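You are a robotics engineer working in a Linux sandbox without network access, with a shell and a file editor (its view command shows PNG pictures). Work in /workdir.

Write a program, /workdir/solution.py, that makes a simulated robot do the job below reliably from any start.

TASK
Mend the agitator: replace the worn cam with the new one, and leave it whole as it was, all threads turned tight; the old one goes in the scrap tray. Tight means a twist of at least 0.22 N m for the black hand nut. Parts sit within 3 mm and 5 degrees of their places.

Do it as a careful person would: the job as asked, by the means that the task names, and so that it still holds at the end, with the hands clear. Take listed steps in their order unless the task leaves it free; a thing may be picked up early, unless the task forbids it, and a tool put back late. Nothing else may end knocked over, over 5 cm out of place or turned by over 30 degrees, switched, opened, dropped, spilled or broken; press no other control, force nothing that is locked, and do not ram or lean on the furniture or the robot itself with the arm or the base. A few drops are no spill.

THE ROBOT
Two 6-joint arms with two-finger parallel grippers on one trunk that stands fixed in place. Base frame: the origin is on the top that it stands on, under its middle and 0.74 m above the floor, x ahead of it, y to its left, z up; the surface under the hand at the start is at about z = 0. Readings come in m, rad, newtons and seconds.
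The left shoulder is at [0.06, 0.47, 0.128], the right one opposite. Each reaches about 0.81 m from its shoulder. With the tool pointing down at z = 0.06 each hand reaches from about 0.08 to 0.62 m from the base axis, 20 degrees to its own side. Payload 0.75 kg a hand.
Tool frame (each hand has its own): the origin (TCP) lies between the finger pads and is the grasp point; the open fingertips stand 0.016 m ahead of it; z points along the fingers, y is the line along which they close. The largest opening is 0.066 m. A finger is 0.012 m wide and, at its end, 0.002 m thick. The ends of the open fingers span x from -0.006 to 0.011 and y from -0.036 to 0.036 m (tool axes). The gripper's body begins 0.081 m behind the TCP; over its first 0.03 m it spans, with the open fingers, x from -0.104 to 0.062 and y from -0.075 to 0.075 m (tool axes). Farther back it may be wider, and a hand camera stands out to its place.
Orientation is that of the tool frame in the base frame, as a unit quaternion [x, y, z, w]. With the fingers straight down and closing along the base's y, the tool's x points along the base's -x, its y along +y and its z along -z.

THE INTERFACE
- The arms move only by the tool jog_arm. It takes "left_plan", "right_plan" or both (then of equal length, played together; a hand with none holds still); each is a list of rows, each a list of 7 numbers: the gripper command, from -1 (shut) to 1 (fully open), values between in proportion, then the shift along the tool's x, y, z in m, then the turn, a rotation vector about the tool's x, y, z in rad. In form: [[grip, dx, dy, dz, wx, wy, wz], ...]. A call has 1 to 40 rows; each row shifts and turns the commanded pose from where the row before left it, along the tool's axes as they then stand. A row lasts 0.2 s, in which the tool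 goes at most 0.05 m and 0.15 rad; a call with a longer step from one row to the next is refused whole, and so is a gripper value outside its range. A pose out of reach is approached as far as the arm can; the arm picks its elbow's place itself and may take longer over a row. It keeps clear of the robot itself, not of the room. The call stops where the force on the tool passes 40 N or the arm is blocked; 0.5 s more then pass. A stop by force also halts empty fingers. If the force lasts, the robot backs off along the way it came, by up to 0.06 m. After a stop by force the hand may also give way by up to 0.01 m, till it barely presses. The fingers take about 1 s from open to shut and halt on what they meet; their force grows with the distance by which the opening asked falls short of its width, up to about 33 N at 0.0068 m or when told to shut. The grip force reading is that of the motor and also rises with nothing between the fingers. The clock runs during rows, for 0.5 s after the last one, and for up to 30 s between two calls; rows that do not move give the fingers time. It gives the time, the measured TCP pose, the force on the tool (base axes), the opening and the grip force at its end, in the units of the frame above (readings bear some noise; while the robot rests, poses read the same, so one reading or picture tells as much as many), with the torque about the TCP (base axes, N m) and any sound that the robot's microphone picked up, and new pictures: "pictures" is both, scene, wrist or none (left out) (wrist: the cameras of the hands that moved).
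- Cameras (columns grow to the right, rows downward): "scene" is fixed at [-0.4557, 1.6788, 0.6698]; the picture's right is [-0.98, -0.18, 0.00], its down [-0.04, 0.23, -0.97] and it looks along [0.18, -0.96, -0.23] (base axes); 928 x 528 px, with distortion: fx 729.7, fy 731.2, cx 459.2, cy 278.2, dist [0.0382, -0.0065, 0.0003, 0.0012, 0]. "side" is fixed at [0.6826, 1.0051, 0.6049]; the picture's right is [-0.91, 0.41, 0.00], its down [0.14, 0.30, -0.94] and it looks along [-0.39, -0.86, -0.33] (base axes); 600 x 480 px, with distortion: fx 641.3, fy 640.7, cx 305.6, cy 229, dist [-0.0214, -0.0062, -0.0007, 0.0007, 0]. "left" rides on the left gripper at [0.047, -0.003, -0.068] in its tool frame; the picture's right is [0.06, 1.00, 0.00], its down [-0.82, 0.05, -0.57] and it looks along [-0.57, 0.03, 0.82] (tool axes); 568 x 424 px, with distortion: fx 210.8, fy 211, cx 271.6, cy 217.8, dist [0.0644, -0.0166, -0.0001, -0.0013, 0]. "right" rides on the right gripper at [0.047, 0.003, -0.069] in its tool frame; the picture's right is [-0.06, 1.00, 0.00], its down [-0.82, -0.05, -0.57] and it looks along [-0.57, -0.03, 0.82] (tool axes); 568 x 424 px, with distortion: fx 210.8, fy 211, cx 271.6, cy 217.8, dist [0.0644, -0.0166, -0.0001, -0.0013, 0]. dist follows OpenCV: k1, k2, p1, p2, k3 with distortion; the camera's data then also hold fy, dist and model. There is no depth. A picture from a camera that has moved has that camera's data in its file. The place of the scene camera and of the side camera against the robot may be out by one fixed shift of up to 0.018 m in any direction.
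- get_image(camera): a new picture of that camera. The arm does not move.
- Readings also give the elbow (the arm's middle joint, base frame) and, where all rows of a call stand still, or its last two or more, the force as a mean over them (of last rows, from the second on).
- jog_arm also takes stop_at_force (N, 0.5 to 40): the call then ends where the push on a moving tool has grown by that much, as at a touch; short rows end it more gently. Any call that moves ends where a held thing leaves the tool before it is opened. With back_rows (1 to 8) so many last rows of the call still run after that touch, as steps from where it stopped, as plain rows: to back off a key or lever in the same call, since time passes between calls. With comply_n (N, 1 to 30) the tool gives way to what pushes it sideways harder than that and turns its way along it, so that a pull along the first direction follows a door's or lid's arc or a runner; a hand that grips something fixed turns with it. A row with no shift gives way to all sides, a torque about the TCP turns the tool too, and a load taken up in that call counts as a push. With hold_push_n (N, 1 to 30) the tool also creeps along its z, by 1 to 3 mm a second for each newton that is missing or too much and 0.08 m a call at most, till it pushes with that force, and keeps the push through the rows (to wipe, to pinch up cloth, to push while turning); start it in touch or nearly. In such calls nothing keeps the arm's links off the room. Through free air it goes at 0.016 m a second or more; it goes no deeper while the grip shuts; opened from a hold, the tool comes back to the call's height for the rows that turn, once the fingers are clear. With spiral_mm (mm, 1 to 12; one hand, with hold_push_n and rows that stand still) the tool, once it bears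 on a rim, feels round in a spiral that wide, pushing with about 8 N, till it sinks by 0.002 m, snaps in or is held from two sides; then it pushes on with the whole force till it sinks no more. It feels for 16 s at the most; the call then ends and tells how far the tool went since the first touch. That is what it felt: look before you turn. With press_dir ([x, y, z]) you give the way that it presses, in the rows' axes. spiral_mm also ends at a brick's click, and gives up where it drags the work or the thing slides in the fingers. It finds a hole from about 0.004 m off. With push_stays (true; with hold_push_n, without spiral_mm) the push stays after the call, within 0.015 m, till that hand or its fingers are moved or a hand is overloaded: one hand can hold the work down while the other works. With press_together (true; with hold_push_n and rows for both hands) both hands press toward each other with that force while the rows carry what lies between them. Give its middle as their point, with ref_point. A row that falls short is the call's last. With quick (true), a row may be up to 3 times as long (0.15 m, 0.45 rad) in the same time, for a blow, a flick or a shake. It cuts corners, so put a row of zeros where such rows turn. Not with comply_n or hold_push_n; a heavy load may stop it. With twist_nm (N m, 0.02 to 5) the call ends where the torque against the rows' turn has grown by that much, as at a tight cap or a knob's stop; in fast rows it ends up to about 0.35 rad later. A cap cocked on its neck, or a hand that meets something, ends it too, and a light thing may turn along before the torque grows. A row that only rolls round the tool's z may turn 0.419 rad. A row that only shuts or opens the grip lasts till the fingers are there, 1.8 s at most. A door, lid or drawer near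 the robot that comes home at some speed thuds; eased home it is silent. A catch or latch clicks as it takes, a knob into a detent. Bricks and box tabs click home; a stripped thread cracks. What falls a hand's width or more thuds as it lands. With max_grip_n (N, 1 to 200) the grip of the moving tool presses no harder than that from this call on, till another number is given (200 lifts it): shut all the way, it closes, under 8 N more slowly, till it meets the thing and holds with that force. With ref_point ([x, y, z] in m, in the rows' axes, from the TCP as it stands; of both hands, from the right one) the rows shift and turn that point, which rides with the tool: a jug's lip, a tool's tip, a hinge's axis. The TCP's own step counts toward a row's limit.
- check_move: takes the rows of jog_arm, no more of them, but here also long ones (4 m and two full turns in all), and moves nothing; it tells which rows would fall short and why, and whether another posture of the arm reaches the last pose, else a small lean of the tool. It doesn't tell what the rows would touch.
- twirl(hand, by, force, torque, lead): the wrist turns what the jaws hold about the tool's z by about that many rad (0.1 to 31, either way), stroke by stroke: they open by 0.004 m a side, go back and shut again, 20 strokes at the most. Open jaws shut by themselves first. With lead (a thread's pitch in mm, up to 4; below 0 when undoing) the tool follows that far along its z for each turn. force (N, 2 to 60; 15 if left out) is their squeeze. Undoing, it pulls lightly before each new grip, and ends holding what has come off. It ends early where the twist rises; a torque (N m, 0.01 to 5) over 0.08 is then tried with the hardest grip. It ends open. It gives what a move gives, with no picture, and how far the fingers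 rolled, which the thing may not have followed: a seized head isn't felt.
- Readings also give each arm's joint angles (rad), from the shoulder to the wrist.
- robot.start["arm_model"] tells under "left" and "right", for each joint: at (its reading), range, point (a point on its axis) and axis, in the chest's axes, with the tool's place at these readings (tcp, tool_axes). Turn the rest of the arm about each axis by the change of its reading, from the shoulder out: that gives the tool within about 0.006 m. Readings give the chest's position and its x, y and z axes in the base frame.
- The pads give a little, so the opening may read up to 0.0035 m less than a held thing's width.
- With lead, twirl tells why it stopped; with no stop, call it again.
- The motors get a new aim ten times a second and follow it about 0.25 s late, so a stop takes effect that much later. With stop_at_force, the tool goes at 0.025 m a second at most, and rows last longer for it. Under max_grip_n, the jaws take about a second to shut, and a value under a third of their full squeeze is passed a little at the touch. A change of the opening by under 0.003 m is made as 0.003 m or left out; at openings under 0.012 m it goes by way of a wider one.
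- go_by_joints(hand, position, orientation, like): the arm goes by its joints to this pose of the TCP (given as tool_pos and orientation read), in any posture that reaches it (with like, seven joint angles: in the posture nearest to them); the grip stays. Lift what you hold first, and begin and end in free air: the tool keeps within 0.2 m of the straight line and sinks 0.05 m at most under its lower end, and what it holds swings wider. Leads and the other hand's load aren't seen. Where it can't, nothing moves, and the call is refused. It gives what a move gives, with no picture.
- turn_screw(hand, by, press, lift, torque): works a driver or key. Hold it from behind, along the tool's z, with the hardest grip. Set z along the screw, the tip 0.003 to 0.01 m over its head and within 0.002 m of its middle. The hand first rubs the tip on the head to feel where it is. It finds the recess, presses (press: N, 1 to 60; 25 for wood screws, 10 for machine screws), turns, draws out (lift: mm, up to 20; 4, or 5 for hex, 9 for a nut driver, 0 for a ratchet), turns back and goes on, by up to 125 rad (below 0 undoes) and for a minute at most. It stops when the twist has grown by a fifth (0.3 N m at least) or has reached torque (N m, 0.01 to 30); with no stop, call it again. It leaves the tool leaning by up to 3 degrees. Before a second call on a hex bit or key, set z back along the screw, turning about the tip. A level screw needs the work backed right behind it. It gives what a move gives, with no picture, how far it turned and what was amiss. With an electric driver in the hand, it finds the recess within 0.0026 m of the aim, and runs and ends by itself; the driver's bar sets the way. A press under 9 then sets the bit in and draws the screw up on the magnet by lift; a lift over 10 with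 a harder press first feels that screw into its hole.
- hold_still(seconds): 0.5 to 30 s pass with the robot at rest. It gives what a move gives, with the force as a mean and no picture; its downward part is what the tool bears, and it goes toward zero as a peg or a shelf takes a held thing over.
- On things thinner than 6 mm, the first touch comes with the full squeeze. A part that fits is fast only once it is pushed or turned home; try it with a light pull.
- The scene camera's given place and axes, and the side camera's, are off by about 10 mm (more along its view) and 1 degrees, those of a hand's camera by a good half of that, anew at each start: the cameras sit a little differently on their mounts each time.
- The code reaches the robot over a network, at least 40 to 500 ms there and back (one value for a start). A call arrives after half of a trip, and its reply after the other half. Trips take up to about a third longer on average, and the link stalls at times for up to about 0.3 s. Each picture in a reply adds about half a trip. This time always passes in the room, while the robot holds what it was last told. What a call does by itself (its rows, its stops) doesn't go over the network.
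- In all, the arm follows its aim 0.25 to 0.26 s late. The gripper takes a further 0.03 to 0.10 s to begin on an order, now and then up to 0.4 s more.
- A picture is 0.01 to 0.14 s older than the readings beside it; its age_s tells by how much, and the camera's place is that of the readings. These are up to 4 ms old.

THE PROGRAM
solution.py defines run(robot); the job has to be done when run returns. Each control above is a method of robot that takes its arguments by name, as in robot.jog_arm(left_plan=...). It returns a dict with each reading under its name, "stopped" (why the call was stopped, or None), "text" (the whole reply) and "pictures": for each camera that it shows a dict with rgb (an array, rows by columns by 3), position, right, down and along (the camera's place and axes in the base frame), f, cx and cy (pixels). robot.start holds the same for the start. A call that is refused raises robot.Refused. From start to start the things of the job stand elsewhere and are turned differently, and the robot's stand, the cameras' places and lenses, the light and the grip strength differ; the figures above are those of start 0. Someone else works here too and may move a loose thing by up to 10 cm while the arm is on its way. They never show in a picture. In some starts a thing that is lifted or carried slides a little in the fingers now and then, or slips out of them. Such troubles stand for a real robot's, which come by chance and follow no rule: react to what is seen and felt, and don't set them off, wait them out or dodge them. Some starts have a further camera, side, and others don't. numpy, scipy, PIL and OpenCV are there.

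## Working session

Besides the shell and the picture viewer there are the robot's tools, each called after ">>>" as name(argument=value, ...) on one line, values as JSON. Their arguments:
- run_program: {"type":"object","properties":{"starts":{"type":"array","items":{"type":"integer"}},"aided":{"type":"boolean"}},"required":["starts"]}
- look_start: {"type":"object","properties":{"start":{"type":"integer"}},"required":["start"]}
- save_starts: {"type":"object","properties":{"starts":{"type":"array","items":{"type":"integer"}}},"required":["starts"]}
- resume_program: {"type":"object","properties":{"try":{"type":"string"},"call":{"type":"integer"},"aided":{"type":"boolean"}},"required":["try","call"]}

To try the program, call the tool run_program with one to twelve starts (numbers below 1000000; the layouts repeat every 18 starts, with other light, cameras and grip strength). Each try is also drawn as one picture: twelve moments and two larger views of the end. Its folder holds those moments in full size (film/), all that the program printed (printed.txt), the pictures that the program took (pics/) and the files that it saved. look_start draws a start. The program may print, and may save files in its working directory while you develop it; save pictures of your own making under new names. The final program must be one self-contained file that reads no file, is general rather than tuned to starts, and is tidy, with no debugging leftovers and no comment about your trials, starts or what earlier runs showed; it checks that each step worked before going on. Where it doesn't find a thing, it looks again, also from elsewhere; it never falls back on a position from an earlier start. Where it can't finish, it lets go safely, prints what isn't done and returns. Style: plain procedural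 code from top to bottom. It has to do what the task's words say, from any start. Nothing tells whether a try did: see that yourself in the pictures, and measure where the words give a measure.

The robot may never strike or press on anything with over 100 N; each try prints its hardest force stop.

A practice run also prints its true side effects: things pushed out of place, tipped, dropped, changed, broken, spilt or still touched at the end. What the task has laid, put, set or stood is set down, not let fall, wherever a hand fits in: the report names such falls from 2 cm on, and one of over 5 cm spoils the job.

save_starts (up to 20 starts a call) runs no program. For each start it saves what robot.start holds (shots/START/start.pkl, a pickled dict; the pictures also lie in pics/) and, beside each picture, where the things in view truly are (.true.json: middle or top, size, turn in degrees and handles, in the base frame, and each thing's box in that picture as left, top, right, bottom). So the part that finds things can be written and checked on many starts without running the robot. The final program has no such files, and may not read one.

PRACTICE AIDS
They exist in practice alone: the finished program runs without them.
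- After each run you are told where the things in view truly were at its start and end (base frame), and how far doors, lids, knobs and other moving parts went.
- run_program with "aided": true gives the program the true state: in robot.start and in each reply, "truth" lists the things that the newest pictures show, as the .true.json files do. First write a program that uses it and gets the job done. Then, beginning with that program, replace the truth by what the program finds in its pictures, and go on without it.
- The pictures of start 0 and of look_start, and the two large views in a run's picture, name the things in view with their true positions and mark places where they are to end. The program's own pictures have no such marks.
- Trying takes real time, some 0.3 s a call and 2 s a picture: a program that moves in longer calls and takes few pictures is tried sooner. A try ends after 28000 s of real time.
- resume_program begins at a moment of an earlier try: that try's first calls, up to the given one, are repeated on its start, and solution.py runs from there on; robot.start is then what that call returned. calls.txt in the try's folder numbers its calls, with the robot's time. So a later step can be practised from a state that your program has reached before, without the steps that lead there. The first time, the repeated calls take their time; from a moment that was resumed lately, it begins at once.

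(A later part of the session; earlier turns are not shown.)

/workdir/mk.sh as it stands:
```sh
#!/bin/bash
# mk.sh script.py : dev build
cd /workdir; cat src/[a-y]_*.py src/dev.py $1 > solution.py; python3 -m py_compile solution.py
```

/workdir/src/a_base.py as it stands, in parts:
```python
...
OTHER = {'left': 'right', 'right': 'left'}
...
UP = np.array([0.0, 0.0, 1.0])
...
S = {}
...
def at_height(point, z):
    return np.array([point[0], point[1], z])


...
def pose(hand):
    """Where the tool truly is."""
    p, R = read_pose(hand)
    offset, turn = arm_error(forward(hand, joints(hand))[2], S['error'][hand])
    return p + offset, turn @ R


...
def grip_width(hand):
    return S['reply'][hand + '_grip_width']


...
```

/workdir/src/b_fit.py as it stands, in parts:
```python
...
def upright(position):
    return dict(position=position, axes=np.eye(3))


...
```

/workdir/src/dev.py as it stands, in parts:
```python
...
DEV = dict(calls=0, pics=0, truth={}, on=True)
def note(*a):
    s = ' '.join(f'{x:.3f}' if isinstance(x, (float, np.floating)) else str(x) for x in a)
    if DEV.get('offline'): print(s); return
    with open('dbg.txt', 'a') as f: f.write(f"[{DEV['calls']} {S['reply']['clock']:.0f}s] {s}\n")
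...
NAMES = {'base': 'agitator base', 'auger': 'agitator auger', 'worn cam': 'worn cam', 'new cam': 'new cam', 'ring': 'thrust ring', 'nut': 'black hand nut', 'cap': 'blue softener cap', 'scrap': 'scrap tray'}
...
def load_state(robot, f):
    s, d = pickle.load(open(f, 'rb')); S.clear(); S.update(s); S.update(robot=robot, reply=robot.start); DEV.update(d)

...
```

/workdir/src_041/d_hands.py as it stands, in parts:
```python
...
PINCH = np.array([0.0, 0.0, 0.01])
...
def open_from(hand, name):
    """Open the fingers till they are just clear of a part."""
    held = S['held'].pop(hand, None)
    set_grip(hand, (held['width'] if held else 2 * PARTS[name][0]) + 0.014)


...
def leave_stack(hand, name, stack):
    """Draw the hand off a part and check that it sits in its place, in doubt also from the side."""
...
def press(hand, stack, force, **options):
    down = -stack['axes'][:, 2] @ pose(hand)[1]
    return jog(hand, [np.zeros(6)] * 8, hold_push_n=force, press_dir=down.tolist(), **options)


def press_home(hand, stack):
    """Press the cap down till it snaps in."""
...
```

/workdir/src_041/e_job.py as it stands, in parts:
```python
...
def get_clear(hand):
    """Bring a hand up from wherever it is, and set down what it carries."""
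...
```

```bash
cd /workdir; cat > r5.py <<'EOF'
_dc = dev_call
def fine(*names):
    return ' | '.join(f"{n}:{np.round(np.array(DEV['truth'][NAMES[n]]['centre'])*1e3,1)} y{DEV['truth'][NAMES[n]]['yaw']:.0f} t{DEV['truth'][NAMES[n]]['tilt']}" for n in names if NAMES[n] in DEV['truth'])
def dev_call(name, arguments, reply):
    _dc(name, arguments, reply)
    r, h = S['reply'], S['worker']
    note('   .', name[:3], 'H', r[OTHER[h] + '_force'], 'W', r[h + '_force'], r[h + '_grip_width'], pose(h)[0] * 1e3, fine('base', 'cap'))
def run(robot):
    n = os.getcwd().split('start')[-1]
    load_state(robot, f'/workdir/runs/044_start{n}/ready_24.pkl')
    hand = S['worker']
    S.update(on=['new cam', 'ring', 'nut'], holding=OTHER[hand], pressing=True, tried=[], done=8, grip={'left': -1.0, 'right': -1.0})
    DEV['calls'] = {'236': 570, '247': 704}[n]
    dev_call('start', {}, robot.start)
    p, R = pose(hand)
    stack = S['stack'][hand] = upright(at_height(p + R @ PINCH, 0.001))
    S['held'][hand] = dict(name='cap', width=grip_width(hand), offset=PINCH + 0.016 * -UP @ R, up=UP @ R)
    try:
        if n == '247':
            press(hand, stack, 10, spiral_mm=4)
        press_home(hand, stack)
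        open_from(hand, 'cap')
        S['on'].append('cap')
        leave_stack(hand, 'cap', stack)
    except Trouble:
        note('GAVE UP', traceback.format_exc()[-200:])
        try:
            get_clear(hand)
        except Trouble:
            note('GAVE UP', traceback.format_exc()[-200:])
EOF
./mk.sh r5.py
```

```text
(no output)
```

>>> resume_program(try="043_start236", call=570, aided=true)

```text
start 236: the program ran to its end; ended at 709 s after 12 calls; force stops 0; side effects: agitator auger is still touched; picture: runs/045_start236/film.png
truly, at the start (base frame, m): agitator base middle [0.228, -0.017, 0.096], turned -127.0 degrees; agitator auger middle [0.228, -0.017, 0.09], turned -127.0 degrees; new cam middle [0.295, 0.285, 0.016], turned -90.0 degrees; thrust ring middle [0.228, -0.017, 0.153], turned -127.0 degrees; black hand nut middle [0.228, -0.017, 0.169], turned -127.0 degrees; blue softener cap middle [0.228, -0.017, 0.201], turned -127.0 degrees; worn cam middle [0.228, -0.017, 0.136], turned -127.0 degrees; scrap tray top [0.307, -0.251, 0.005], turned -83.0 degrees; scrap tray middle [0.307, -0.251, 0.015], turned -83.0 degrees; spares tray middle [0.315, 0.24, 0.007], turned -90.0 degrees; agitator leaflet middle [0.528, -0.023, 0.133], turned -93.0 degrees
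truly, at the end (base frame, m): agitator base middle [0.233, -0.024, 0.096], turned -128.0 degrees; agitator auger middle [0.234, -0.024, 0.09], turned -130.0 degrees; new cam middle [0.234, -0.024, 0.136], turned -131.0 degrees; thrust ring middle [0.234, -0.024, 0.153], turned -121.0 degrees; black hand nut middle [0.233, -0.024, 0.169], turned -173.0 degrees; blue softener cap middle [0.233, -0.024, 0.201], turned -127.0 degrees; worn cam middle [0.305, -0.25, 0.016], turned -154.0 degrees; scrap tray top [0.307, -0.251, 0.005], turned -83.0 degrees; scrap tray middle [0.307, -0.251, 0.015], turned -83.0 degrees; agitator leaflet middle [0.528, -0.023, 0.133], turned -93.0 degrees; spares tray middle [0.315, 0.24, 0.007], turned -90.0 degrees
```

>>> resume_program(try="043_start247", call=704, aided=true)

```text
start 247: the program ran to its end; ended at 1003 s after 10 calls; force stops 1, the hardest at 40 N; side effects: agitator auger is still touched; agitator cup is still touched; picture: runs/046_start247/film.png
truly, at the start (base frame, m): agitator base middle [0.26, 0.025, 0.096], turned -89.0 degrees; agitator auger middle [0.26, 0.025, 0.09], turned -89.0 degrees; new cam middle [0.245, 0.335, 0.016], turned -90.0 degrees; thrust ring middle [0.26, 0.025, 0.153], turned -89.0 degrees; black hand nut middle [0.26, 0.025, 0.169], turned -89.0 degrees; blue softener cap middle [0.26, 0.025, 0.201], turned -89.0 degrees; worn cam middle [0.26, 0.025, 0.136], turned -89.0 degrees; scrap tray top [0.245, -0.17, 0.005], turned -110.0 degrees; scrap tray middle [0.245, -0.17, 0.015], turned -110.0 degrees; agitator leaflet middle [0.485, 0.007, 0.133], turned -88.0 degrees; spares tray middle [0.265, 0.29, 0.007], turned -90.0 degrees
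truly, at the end (base frame, m): agitator base middle [0.239, 0.049, 0.105], turned -127.0 degrees; agitator auger middle [0.24, 0.048, 0.099], turned -81.0 degrees; new cam middle [0.239, 0.053, 0.145], turned -127.0 degrees; thrust ring middle [0.239, 0.055, 0.161], turned -90.0 degrees; black hand nut middle [0.238, 0.057, 0.178], turned -15.0 degrees; blue softener cap middle [0.238, 0.06, 0.209], turned -99.0 degrees; worn cam middle [0.242, -0.182, 0.016], turned -95.0 degrees; agitator leaflet middle [0.485, 0.007, 0.133], turned -88.0 degrees; scrap tray middle [0.245, -0.17, 0.015], turned -110.0 degrees; spares tray middle [0.265, 0.29, 0.007], turned -90.0 degrees
```

```bash
cd /workdir && cat runs/046_start247/dbg.txt | cut -c1-260 | head -120
```

```text
[705 982s]    base yaw base:[264, 34, 96] y-131 t0 | auger:[265, 34, 90] y-86 t0 | nut:[264, 34, 169] y-19 t0 [3.4, -8.7, 4.7] [-0.1, 3.0, 15.3]
[705 982s]    cam yaw [-132, -86, -131] 8 _run_module_as_main/_run_code/<module>
[705 982s]    . sta H [-0.1, 3.0, 15.3] W [3.4, -8.7, 4.7] 0.053 [271.37  38.06 216.74] base:[264.  34.  96.] y-131 t0 | cap:[264.  34. 210.] y-98 t1
[706 988s]    >> jog_arm {'hold_push_n': 10, 'press_dir': [0.04832844900228038, 0.004277592809695458, 0.9988223381646952], 'spiral_mm': 4} ['the left tool went since the first touch: [-0.0001, 0.0, -0.0012]', 'heard: snap', 'stopped in row 8 (left hand): it sa
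[706 988s]    . jog H [0.1, -2.2, 16.2] W [0.2, 1.0, 4.5] 0.053 [271.15  38.1  207.06] base:[264.  34.  96.] y-131 t0 | cap:[264.  34. 201.] y-98 t2
[707 990s]    . jog H [-1.8, -3.7, 15.3] W [1.1, 0.1, 17.0] 0.053 [270.74  38.61 207.04] base:[264.  34.  96.] y-131 t0 | cap:[264.  34. 201.] y-98 t2
[707 990s] press 16 180.139 [1.1, 0.1, 17.0] cap:[264, 34, 201] y-98 t2 | base:[264, 34, 96] y-131 t0
[708 992s]    . jog H [-1.3, -4.4, 16.6] W [-0.3, 1.5, 25.5] 0.053 [270.48  38.55 206.89] base:[264.  34.  96.] y-131 t0 | cap:[264.  34. 201.] y-98 t2
[708 992s] press 23 180.051 [-0.3, 1.5, 25.5] cap:[264, 34, 201] y-98 t2 | base:[264, 34, 96] y-131 t0
[709 995s]    . jog H [-1.6, -4.5, 16.2] W [-0.6, 1.0, 32.4] 0.053 [271.02  38.47 205.79] base:[264.  34.  96.] y-131 t0 | cap:[264.  34. 201.] y-98 t0
[709 995s] press 30 179.010 [-0.6, 1.0, 32.4] cap:[264, 34, 201] y-98 t0 | base:[264, 34, 96] y-131 t0
[710 997s]    . jog H [-1.4, -4.8, 15.8] W [-0.5, 2.0, 33.7] 0.052 [271.01  38.08 204.89] base:[264.  34.  96.] y-131 t0 | cap:[264.  34. 201.] y-99 t0
[710 997s] press 30 178.119 [-0.5, 2.0, 33.7] cap:[264, 34, 201] y-99 t0 | base:[264, 34, 96] y-131 t0
[710 997s] GAVE UP  in run
    press_home(hand, stack)
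    ~~~~~~~~~~^^^^^^^^^^^^^
  File "solution.py", line 1668, in press_home
    raise Trouble('the cap did not snap in')
<run_path>.Trouble: the cap did not snap in

[711 998s]    . jog H [-0.9, -0.4, 16.8] W [-2.1, 4.3, 17.7] 0.053 [271.14  37.93 204.8 ] base:[264.  34.  96.] y-131 t0 | cap:[264.  34. 201.] y-99 t0
[711 998s]      creep 194.9 [ 0.09 -0.05] lag 12.1 [-8.64 -0.22] Fz 17.700
[712 999s]    . jog H [-1.0, -0.5, 16.9] W [-1.1, 2.5, 10.0] 0.053 [271.41  37.68 204.64] base:[264.  34.  96.] y-131 t0 | cap:[264.  34. 201.] y-99 t0
[712 999s]      creep 194.7 [ 0.16 -0.17] lag 24.3 [-7.05 -0.31] Fz 10.000
[713 1000s]    . jog H [-0.6, 1.2, 16.9] W [-3.0, 3.8, -1.1] 0.053 [271.59  37.32 204.47] base:[264.  34.  96.] y-131 t0 | cap:[264.  34. 201.] y-99 t0
[713 1000s]      creep 194.5 [ 0.25 -0.16] lag 36.5 [-5.31 -0.36] Fz -1.100
[714 1001s]    . jog H [-1.8, -0.5, 14.9] W [-1.5, 2.5, 0.5] 0.053 [271.59  37.31 204.45] base:[264.  34.  96.] y-131 t0 | cap:[264.  34. 201.] y-100 t0
[715 1002s]    base yaw base:[239, 49, 105] y-127 t6 | auger:[240, 48, 99] y-81 t6 | nut:[238, 57, 178] y-15 t6 [-0.5, -0.4, -1.8] [0.8, 0.0, -3.2]
[715 1002s]    >> jog_arm {} ['stopped in row 3 (left hand): the force on the tool passed its limit at 40 N (the readings are from after the stop); the commanded pose is now the measured one']
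[715 1002s]    . jog H [0.8, 0.0, -3.2] W [-0.5, -0.4, -1.8] 0.053 [245.39  63.25 213.21] base:[239.  49. 105.] y-127 t6 | cap:[238.  60. 209.] y-99 t6
[715 1002s] GAVE UP ath>.Trouble: the left arm was stopped: stopped in row 3 (left hand): the force on the tool passed its limit at 40 N (the readings are from after the stop); the commanded pose is now the measured one
```

```bash
cd /workdir && cat src/a_base.py && cat r5.py
```

```text
"""Mend the agitator: strip it down to the worn cam, fit the new cam and build it up again.

Everything is measured with the hand cameras. Their mounts are found from the outline of the
fingers, and the joints' errors from a few views of the agitator. Lengths are in metres.
"""
import cv2
import numpy as np
from scipy.ndimage import binary_fill_holes, map_coordinates
from scipy.optimize import least_squares
from scipy.spatial.transform import Rotation

HANDS = ('left', 'right')
OTHER = {'left': 'right', 'right': 'left'}
SIDE = {'left': 1.0, 'right': -1.0}
UP = np.array([0.0, 0.0, 1.0])
DOWN = np.diag([-1.0, 1.0, -1.0])
OPENING = 0.066

# Three straight edges of a finger's outline, as pairs of points in tool axes, for a shut hand.
FINGER_EDGES = np.array([[[8.80, 2.41, 15.5], [17.00, 20.46, -25.6]],
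                         [[6.99, -0.16, 17.0], [-5.44, 0.30, 16.8]],
                         [[-2.21, 0.29, 14.0], [-25.31, 6.71, -48.9]]]) / 1000

# Round things as (radius, foot, top, bore), at their heights in the whole agitator.
DISC = (0.09, 0.0, 0.0033, 0.0)
AUGER = (0.026, 0.055, 0.125, 0.0)
POST = (0.0117, 0.125, 0.155, 0.0)
POST_TOP = (0.0096, 0.155, 0.157, 0.0)
THREAD = (0.004, 0.157, 0.176, 0.0)
PIN = (0.0031, 0.176, 0.191, 0.0)
PARTS = {
    'worn cam': (0.021, 0.125, 0.147, 0.0121),
    'new cam': (0.021, 0.125, 0.147, 0.0121),
    'ring': (0.024, 0.147, 0.159, 0.0121),
    'nut': (0.017, 0.159, 0.180, 0.0041),
    'cap': (0.028, 0.181, 0.221, 0.0255),
}
# A dog of the new cam: how far it reaches out, by the angle from its middle.
DOG_SHAPE = (np.radians([-18.5, -4.2, 6.9, 14.8, 18.2]), [0.021, 0.0233, 0.0267, 0.0261, 0.021])
DOG_RADIUS = 0.026
DOG_TOP = 0.019
CAP_HOLE = (0.0033, 0.012)
STUD_TOP = 0.192
PITCH = 0.00125
TIGHT = 0.45
TRAY_FLOOR = 0.005
CREAM = np.array([192.0, 186.0, 170.0])
MAP_STEP = 0.003
TRIES = 8

S = {}


class Trouble(Exception):
    """A step did not work."""


# ---------------------------------------------------------------- small geometry

def rot(vector):
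    return Rotation.from_rotvec(vector).as_matrix()


def rotvec(matrix):
    return Rotation.from_matrix(matrix).as_rotvec()


def unit(v):
    v = np.asarray(v, float)
    return v / np.maximum(np.linalg.norm(v, axis=-1, keepdims=True), 1e-12)


def wrap(angle, period=2 * np.pi):
    return (angle + period / 2) % period - period / 2


def heading(angle):
    return np.array([np.cos(angle), np.sin(angle), 0.0])


def at_height(point, z):
    return np.array([point[0], point[1], z])


def turn_between(a, b):
    """The smallest rotation that takes direction a to direction b."""
    axis = np.cross(a, b)
    return rot(unit(axis) * np.arctan2(np.linalg.norm(axis), np.dot(a, b)))


def joined(edges):
    return tuple(np.vstack(column) for column in zip(*edges))


def only(edge, keep):
    return tuple(column[keep] for column in edge)


def tool_axes(yaw, tilt=0.0):
    """Fingers down, camera looking toward yaw; tilt swings the fingers out that way."""
    return rot(UP * yaw) @ rot([0.0, -tilt, 0.0]) @ DOWN


def yaw_of(axes):
    return np.arctan2(-axes[0, 1], axes[1, 1])


# ---------------------------------------------------------------- the arms

def shoulder(hand):
    return np.array(S['model'][hand]['point'][1]) + S['chest']


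def bearing(hand, point):
    d = np.asarray(point)[:2] - shoulder(hand)[:2]
    return np.arctan2(d[1], d[0])


def reach_to(hand, points):
    return np.linalg.norm(np.asarray(points)[..., :2] - shoulder(hand)[:2], axis=-1)


def forward(hand, q):
    """Tool position, tool axes and Jacobian at the six joint angles q."""
    model = S['model'][hand]
    turn, origin, axes, points = np.eye(3), np.zeros(3), [], []
    for angle, i in zip(q, (0, 1, 3, 4, 5, 6)):
        axis, point = turn @ unit(model['axis'][i]), turn @ model['point'][i] + origin
        step = rot(axis * (angle - model['at'][i]))
        turn, origin = step @ turn, step @ (origin - point) + point
        axes.append(axis)
        points.append(point)
    tcp = turn @ model['tcp'] + origin
    axes = np.array(axes)
    jacobian = np.vstack([np.cross(axes, tcp - np.array(points)).T, axes.T])
    return tcp + S['chest'], turn @ np.array(model['tool_axes']).T, jacobian


def joints(hand):
    return np.delete(S['reply'][hand + '_joint angles'], 2)


def inverse(hand, position, axes):
    """The joint angles for a pose, with the forearm the usual way up."""
    q = joints(hand)
    for _ in range(30):
        p, R, J = forward(hand, q)
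        miss = np.r_[position - p, rotvec(axes @ R.T)]
        if np.linalg.norm(miss) < 2e-4:
            break
        step = J.T @ np.linalg.solve(J @ J.T + 1e-4 * np.eye(6), miss)
        q = q + step * min(1.0, 0.3 / np.abs(step).max())
        q[2] = max(q[2], 0.3)
    if np.cos(q[3]) < 0:
        q[3:] = q[3] + np.pi, -q[4], q[5] + np.pi
    return wrap(q)


def arm_error(jacobian, error):
    """Shift and turn from the read pose to the true one: joint offsets, sag, and the hand's length and skew."""
    offsets = error[:6].copy()
    offsets[1] += error[6] * (jacobian[2, 1] + 0.5)
    offsets[2] += error[7] * (jacobian[2, 2] + 0.3)
    motion = jacobian @ offsets
    pitch, ahead = jacobian[3:, 4], jacobian[3:, 5]
    return motion[:3] + error[8] * ahead, rot(motion[3:] + error[9] * np.cross(pitch, ahead))


def read_pose(hand):
    reply = S['reply']
    return np.array(reply[hand + '_tool_pos']), Rotation.from_quat(reply[hand + '_orientation']).as_matrix()


def pose(hand):
    """Where the tool truly is."""
    p, R = read_pose(hand)
    offset, turn = arm_error(forward(hand, joints(hand))[2], S['error'][hand])
    return p + offset, turn @ R


def as_read(hand, position, axes):
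    """What the readings will say when the tool is truly at this pose."""
    p, R = position, axes
    for _ in range(2):
        offset, turn = arm_error(forward(hand, inverse(hand, p, R))[2], S['error'][hand])
        p, R = position - offset, turn.T @ axes
    return p, R


def stretch(hand, position, axes):
    """Distance from the shoulder to the wrist; the arm is straight at 0.606."""
    return np.linalg.norm(position - 0.2 * axes[:, 2] - shoulder(hand))


def tilt_to_reach(hand, position, yaw):
    for tilt in np.radians(np.arange(0, 60, 2)):
        if stretch(hand, position, tool_axes(yaw, tilt)) < 0.583:
            break
    return tilt


def call(name, **arguments):
    try:
        reply = getattr(S['robot'], name)(**arguments)
    except S['robot'].Refused as refusal:
        raise Trouble(f'the robot refused a move: {refusal}')
    if 'left_tool_pos' in reply:
        S['reply'] = reply
    dev_call(name, arguments, reply)  # dev
    return reply


def jog(hand, rows, **options):
    """Play rows of shift and turn; raises Trouble if a part is lost or the arm is stopped unasked."""
    rows = [[S['grip'][hand]] + [float(v) for v in row] for row in rows]
    for i in range(0, len(rows), 40):
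        reply = call('jog_arm', **{hand + '_plan': rows[i:i + 40]}, **options)
        held = S['held'].get(hand)
        if held and (grip_width(hand) < held['width'] - 0.008 or 'left the' in (reply['stopped'] or '')):
            S['place'][held['name']] = at_height(pose(hand)[0], 0.0)
            del S['held'][hand]
            raise Trouble(f"the {held['name']} slipped out of the fingers")
        if reply['stopped'] and not options:
            raise Trouble(f"the {hand} arm was stopped: {reply['stopped']}")
        if reply['stopped']:
            break
    return reply


def rows_between(start, end, step=0.03, least=1):
    (p0, R0), (p1, R1) = start, end
    turn = rotvec(R0.T @ R1)
    n = int(max(least, np.ceil(np.linalg.norm(p1 - p0) / step), np.ceil(np.linalg.norm(turn) / 0.14)))
    return [np.r_[(R0 @ rot(turn * i / n)).T @ (p1 - p0), turn] / n for i in range(n)]


def move(hand, *poses, step=0.03, **options):
    """Go through true poses in straight lines."""
    rows, last = [], read_pose(hand)
    for position, axes in poses:
        aim = as_read(hand, np.asarray(position, float), axes)
        rows += rows_between(last, aim, step)
        last = aim
    return jog(hand, rows, **options)


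def swing(hand, position, axes):
    """Go to a true pose by the joints, as is needed where the wrist passes through its straight posture."""
    p, R = as_read(hand, position, axes)
    like = np.array(S['reply'][hand + '_joint angles']) * [1, 1, 1, 1, 0, 0, 0]
    reply = call('go_by_joints', hand=hand, position=p.tolist(), like=like.tolist(),
                 orientation=Rotation.from_matrix(R).as_quat().tolist())
    if reply['stopped']:
        raise Trouble(f"the {hand} arm was stopped: {reply['stopped']}")


def gets_down_to(hand, position, axes):
    """Whether the arm can come down to a true pose, with some room to spare, without meeting its own foot."""
    spare = 0.008 * (UP + heading(bearing(hand, position)))
    (p0, R0), (p, R) = read_pose(hand), as_read(hand, position - spare, axes)
    above = at_height(p, max(p0[2], p[2] + 0.05))
    rows = [np.r_[(above - p0) @ R0, rotvec(R0.T @ R)], np.r_[(p - above) @ R, 0, 0, 0]]
    plan = [[S['grip'][hand], *row.tolist()] for row in rows]
    return 'fall short' not in call('check_move', **{hand + '_plan': plan})['text']


def shift(hand, vector, step=0.02, **options):
    p, R = pose(hand)
    return move(hand, (p + vector, R), step=step, **options)


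def settle(hand, position, axes):
    """Come to a true pose in spite of the joints' friction.

    Each try backs off upward and returns with the remaining error added, so that every joint
    arrives from the side that going further down needs.
    """
    for tries in range(3):
        p, R = pose(hand)
        miss, turn = position - p, rotvec(axes @ R.T)
        note('     settle', miss * 1e3, np.degrees(turn))  # dev
        if tries and np.linalg.norm(miss * [1, 1, 0.4]) < 0.0012 and np.linalg.norm(turn) < 0.018:
            return
        q = joints(hand)
        p0, R0, J = forward(hand, q)
        away = J.T @ np.linalg.solve(J @ J.T + 1e-4 * np.eye(6), np.r_[0.012 * UP, 0, 0, 0])
        away = np.copysign(np.maximum(np.abs(away), [0.016, 0.04, 0.05, 0.02, 0.0, 0.03]),
                           away + [0.006, 0.0, -0.02, 0.008, 0.0, 0.012])
        away[2] += max(0.0, 0.008 - J[2] @ away) / J[2, 2]
        away[4] = -(J[3:, :3] @ away[:3]) @ J[3:, 4]
        p1, R1, _ = forward(hand, q + away)
        end = p0 + miss, rot(turn) @ R0
        near = end[0] + 0.25 * (p1 - p0), rot(0.25 * rotvec(R1 @ R0.T)) @ end[1]
        far = p1 + miss, rot(turn) @ R1
        rows = rows_between((p0, R0), far, least=2) + rows_between(far, near, least=2)
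        jog(hand, rows + rows_between(near, end, least=2) + [np.zeros(6)])


def set_grip(hand, width, force=None):
    """Open the fingers to a width, or shut them (width 0) with a force."""
    S['grip'][hand] = float(np.clip(2 * width / OPENING - 1, -1, 1))
    options = {} if force is None else {'max_grip_n': force}
    jog(hand, [np.zeros(6)], **options)
    return grip_width(hand)


def grip_width(hand):
    return S['reply'][hand + '_grip_width']


# ---------------------------------------------------------------- the hand cameras

def project(pic, points):
    X = (points - pic['eye']) @ pic['axes']
    depth = np.maximum(X[..., 2], 1e-4)
    x, y = X[..., 0] / depth, X[..., 1] / depth
    k1, k2, p1, p2, k3 = pic['dist']
    r2 = np.minimum(x * x + y * y, 3.6)
    k = 1 + r2 * (k1 + r2 * (k2 + r2 * k3))
    return np.stack([pic['f'] * (x * k + 2 * p1 * x * y + p2 * (r2 + 2 * x * x)) + pic['cx'],
                     pic['fy'] * (y * k + p1 * (r2 + 2 * y * y) + 2 * p2 * x * y) + pic['cy']], -1)


def rays(pic, pixels):
    pixels = np.asarray(pixels, float)
    x = xd = (pixels[..., 0] - pic['cx']) / pic['f']
    y = yd = (pixels[..., 1] - pic['cy']) / pic['fy']
    k1, k2, p1, p2, k3 = pic['dist']
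    for _ in range(8):
        r2 = np.minimum(x * x + y * y, 3.6)
        k = 1 + r2 * (k1 + r2 * (k2 + r2 * k3))
        x, y = (xd - 2 * p1 * x * y - p2 * (r2 + 2 * x * x)) / k, (yd - p1 * (r2 + 2 * y * y) - 2 * p2 * x * y) / k
    return unit(np.stack([x, y, np.ones_like(x)], -1) @ pic['axes'].T)


def on_plane(pic, pixels, z):
    d = rays(pic, pixels)
    return pic['eye'] + d * (z - pic['eye'][2]) / np.minimum(d[..., 2:], -1e-3)


def given_camera(raw):
    u, _, vt = np.linalg.svd(np.array([raw['right'], raw['down'], raw['along']]).T)
    return np.array(raw['position']), u @ vt


def aim_picture(pic, error=None):
    """Set the picture's true tool and camera pose from the readings and the calibration."""
    hand = pic['hand']
    offset, turn = arm_error(pic['jacobian'], S['error'][hand] if error is None else error)
    p, R = pic['read'][0] + offset, turn @ pic['read'][1]
    pic['tool'] = p, R
    pic['eye'], pic['axes'] = p + R @ S['mount'][hand][0], R @ S['mount'][hand][1]
    return pic


def take_in(hand, raw):
    eye, axes = given_camera(raw)
    offset, turn = S['given mount'][hand]
    R = axes @ turn.T
    pic = {key: raw[key] for key in ('f', 'cx', 'cy')}
    pic.update(hand=hand, fy=raw.get('fy', raw['f']), dist=raw.get('dist', np.zeros(5)),
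               rgb=(raw['rgb'] * S['balance'][hand]).astype(np.float32), width=grip_width(hand),
               read=(eye - R @ offset, R), jacobian=forward(hand, joints(hand))[2])
    return aim_picture(pic)


def photo(hand):
    return take_in(hand, call('get_image', camera=hand)['pictures'][hand])


def in_tool_axes(pic, camera):
    return dict(pic, eye=camera[0], axes=camera[1])


def finger_edge(width, edge, side, shares):
    a, b = FINGER_EDGES[edge]
    return (a + np.outer(shares, b - a) + [0, width / 2, 0]) * [1, side, 1]


def finger_mask(pic):
    """True where the hand's own fingers hide the view."""
    if 'fingers' not in pic:
        rows, columns = pic['rgb'].shape[:2]
        view = in_tool_axes(pic, S['mount'][pic['hand']])
        mask = np.zeros((rows, columns), np.uint8)
        for side in (-1, 1):
            rim = np.vstack([finger_edge(pic['width'], 0, side, np.linspace(1, 0, 6)),
                             finger_edge(pic['width'], 2, side, np.linspace(0, 1.15, 8))])
            rim = project(view, rim)
            far = columns / 2 + side * columns
            corners = [[rim[-1, 0], 2 * rows], [far, 2 * rows], [far, rim[0, 1] - 10]]
            cv2.fillPoly(mask, [np.vstack([rim, corners]).round().astype(np.int32)], 1)
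        pic['fingers'] = cv2.dilate(mask, np.ones((7, 7))) > 0
    return pic['fingers']


def edge_normals(pic, points, tangents, outward):
    pixels = project(pic, points)
    t = unit(project(pic, points + 1e-4 * tangents) - pixels)
    normals = np.stack([t[:, 1], -t[:, 0]], 1)
    inward = ((project(pic, points + 1e-4 * outward) - pixels) * normals).sum(1) < 0
    return pixels, np.where(inward[:, None], -normals, normals)


def find_edges(image, pixels, normals, reach):
    """Along each normal, where a grey image falls or a colour image changes most, and by how much."""
    s = np.arange(-reach - 1, reach + 1.01, 0.5)
    t = np.stack([-normals[:, 1], normals[:, 0]], 1)
    profile = 0
    for offset in (-1, 0, 1):
        P = (pixels + offset * t)[:, None] + s[None, :, None] * normals[:, None]
        profile = profile + sample(image, P) / 3
    fall, s = profile[:, :-4] - profile[:, 4:], s[2:-2]
    if image.ndim == 3:
        fall = np.linalg.norm(fall, axis=2) * 8 / np.sqrt(profile.mean((1, 2)) + 10)[:, None]
    k = np.clip(np.argmax(fall * (1 - 0.3 * (s / reach) ** 2), 1), 1, len(s) - 2)
    a, b, c = (fall[np.arange(len(k)), k + j] for j in (-1, 0, 1))
    place = s[k] + 0.5 * np.clip(0.5 * (a - c) / np.minimum(a - 2 * b + c, -1e-6), -1, 1)
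    return pixels + place[:, None] * normals, b


def sample(image, pixels):
    if image.ndim == 3:
        return np.stack([sample(image[..., i], pixels) for i in range(3)], -1)
    return map_coordinates(image, [pixels[..., 1], pixels[..., 0]], order=1, mode='nearest')


def inside(pic, pixels, margin=3):
    rows, columns = pic['rgb'].shape[:2]
    return ((pixels >= margin) & (pixels <= np.array([columns, rows]) - 1 - margin)).all(-1)


def lookup(image, pixels):
    ij = np.clip(np.round(pixels), 0, np.array(image.shape[1::-1]) - 1).astype(int)
    return image[ij[..., 1], ij[..., 0]]


def finger_outline(width):
    """Points on the fingers' outline, with its direction and the way out of the finger."""
    pieces = []
    for side in (-1, 1):
        for edge, shares in enumerate(((0.08, 1, 22), (0.25, 0.75, 5), (0.05, 1, 30))):
            X = finger_edge(width, edge, side, np.linspace(*shares))
            pieces.append((X, 0 * X + unit(X[-1] - X[0]), 0 * X + ([1, 0, 0.3] if edge == 0 else [0, -side, 0])))
    return joined(pieces)


def calibrate_mount(hand, pics):
    """Find where the camera truly sits on the hand from the outline of the open fingers."""
    offset, turn = S['given mount'][hand]
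    darkness = [-100 * np.log(pic['rgb'].mean(2) + 15) for pic in pics]
    spread = np.array([0.005, 0.005, 0.006, 0.008, 0.008, 0.008])
    points, tangents, outward = finger_outline(OPENING)

    def view(x):
        return in_tool_axes(pics[0], (offset + x[:3], rot(x[3:]) @ turn))

    def misfit(x):
        return np.r_[((project(view(x), X) - found) * normals).sum(1), 0.3 * x / spread]

    always_dark = cv2.blur(np.min(darkness, 0), (3, 3))
    grid = np.mgrid[-24:25:2, -24:25:2, -30:31:3].reshape(3, -1, 1).transpose(1, 2, 0) / 1000
    within, without = (lookup(always_dark, project(view(np.zeros(6)), (points + depth * outward)[::2] - grid))
                       for depth in (-0.0015, 0.0015))
    x = np.r_[grid[np.argmax(np.minimum(within - without, 80).sum(1)), 0], 0, 0, 0]
    for reach in (12, 8, 4, 2):
        pixels, across = edge_normals(view(x), points, tangents, outward)
        seen = []
        for image in darkness:
            edges, strength = find_edges(image, pixels, across, reach)
            seen.append(only((points, edges, across), (strength > 25) & inside(pics[0], edges)))
        X, found, normals = joined(seen)
        fit = least_squares(misfit, x, loss='cauchy', f_scale=max(0.3, reach / 6), x_scale=spread)
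        x = fit.x
    note('mount', hand, x[:3] * 1e3, np.degrees(x[3:]), np.median(np.abs(fit.fun)), len(X) / len(pics))  # dev
    if np.median(np.abs(fit.fun)) > 0.5 or len(X) < 65 * len(pics):
        return False
    S['mount'][hand] = view(x)['eye'], view(x)['axes']
    return True


def begin(robot):
    start = robot.start
    S.clear()
    S.update(robot=robot, reply=start, model=start['arm_model'], chest=np.array(start['chest position']))
    S.update({key: {} for key in ('grip', 'error', 'given mount', 'mount', 'balance', 'held', 'stack', 'place')})
    for hand in HANDS:
        p, R = read_pose(hand)
        eye, axes = given_camera(start['pictures'][hand])
        S['grip'][hand] = S['balance'][hand] = 1.0
        S['error'][hand] = np.zeros(10)
        S['given mount'][hand] = S['mount'][hand] = R.T @ (eye - p), R.T @ axes


_dc = dev_call
def fine(*names):
    return ' | '.join(f"{n}:{np.round(np.array(DEV['truth'][NAMES[n]]['centre'])*1e3,1)} y{DEV['truth'][NAMES[n]]['yaw']:.0f} t{DEV['truth'][NAMES[n]]['tilt']}" for n in names if NAMES[n] in DEV['truth'])
def dev_call(name, arguments, reply):
    _dc(name, arguments, reply)
    r, h = S['reply'], S['worker']
    note('   .', name[:3], 'H', r[OTHER[h] + '_force'], 'W', r[h + '_force'], r[h + '_grip_width'], pose(h)[0] * 1e3, fine('base', 'cap'))
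def run(robot):
    n = os.getcwd().split('start')[-1]
    load_state(robot, f'/workdir/runs/044_start{n}/ready_24.pkl')
    hand = S['worker']
    S.update(on=['new cam', 'ring', 'nut'], holding=OTHER[hand], pressing=True, tried=[], done=8, grip={'left': -1.0, 'right': -1.0})
    DEV['calls'] = {'236': 570, '247': 704}[n]
    dev_call('start', {}, robot.start)
    p, R = pose(hand)
    stack = S['stack'][hand] = upright(at_height(p + R @ PINCH, 0.001))
    S['held'][hand] = dict(name='cap', width=grip_width(hand), offset=PINCH + 0.016 * -UP @ R, up=UP @ R)
    try:
        if n == '247':
            press(hand, stack, 10, spiral_mm=4)
        press_home(hand, stack)
        open_from(hand, 'cap')
        S['on'].append('cap')
        leave_stack(hand, 'cap', stack)
    except Trouble:
        note('GAVE UP', traceback.format_exc()[-200:])
        try:
            get_clear(hand)
        except Trouble:
            note('GAVE UP', traceback.format_exc()[-200:])
```

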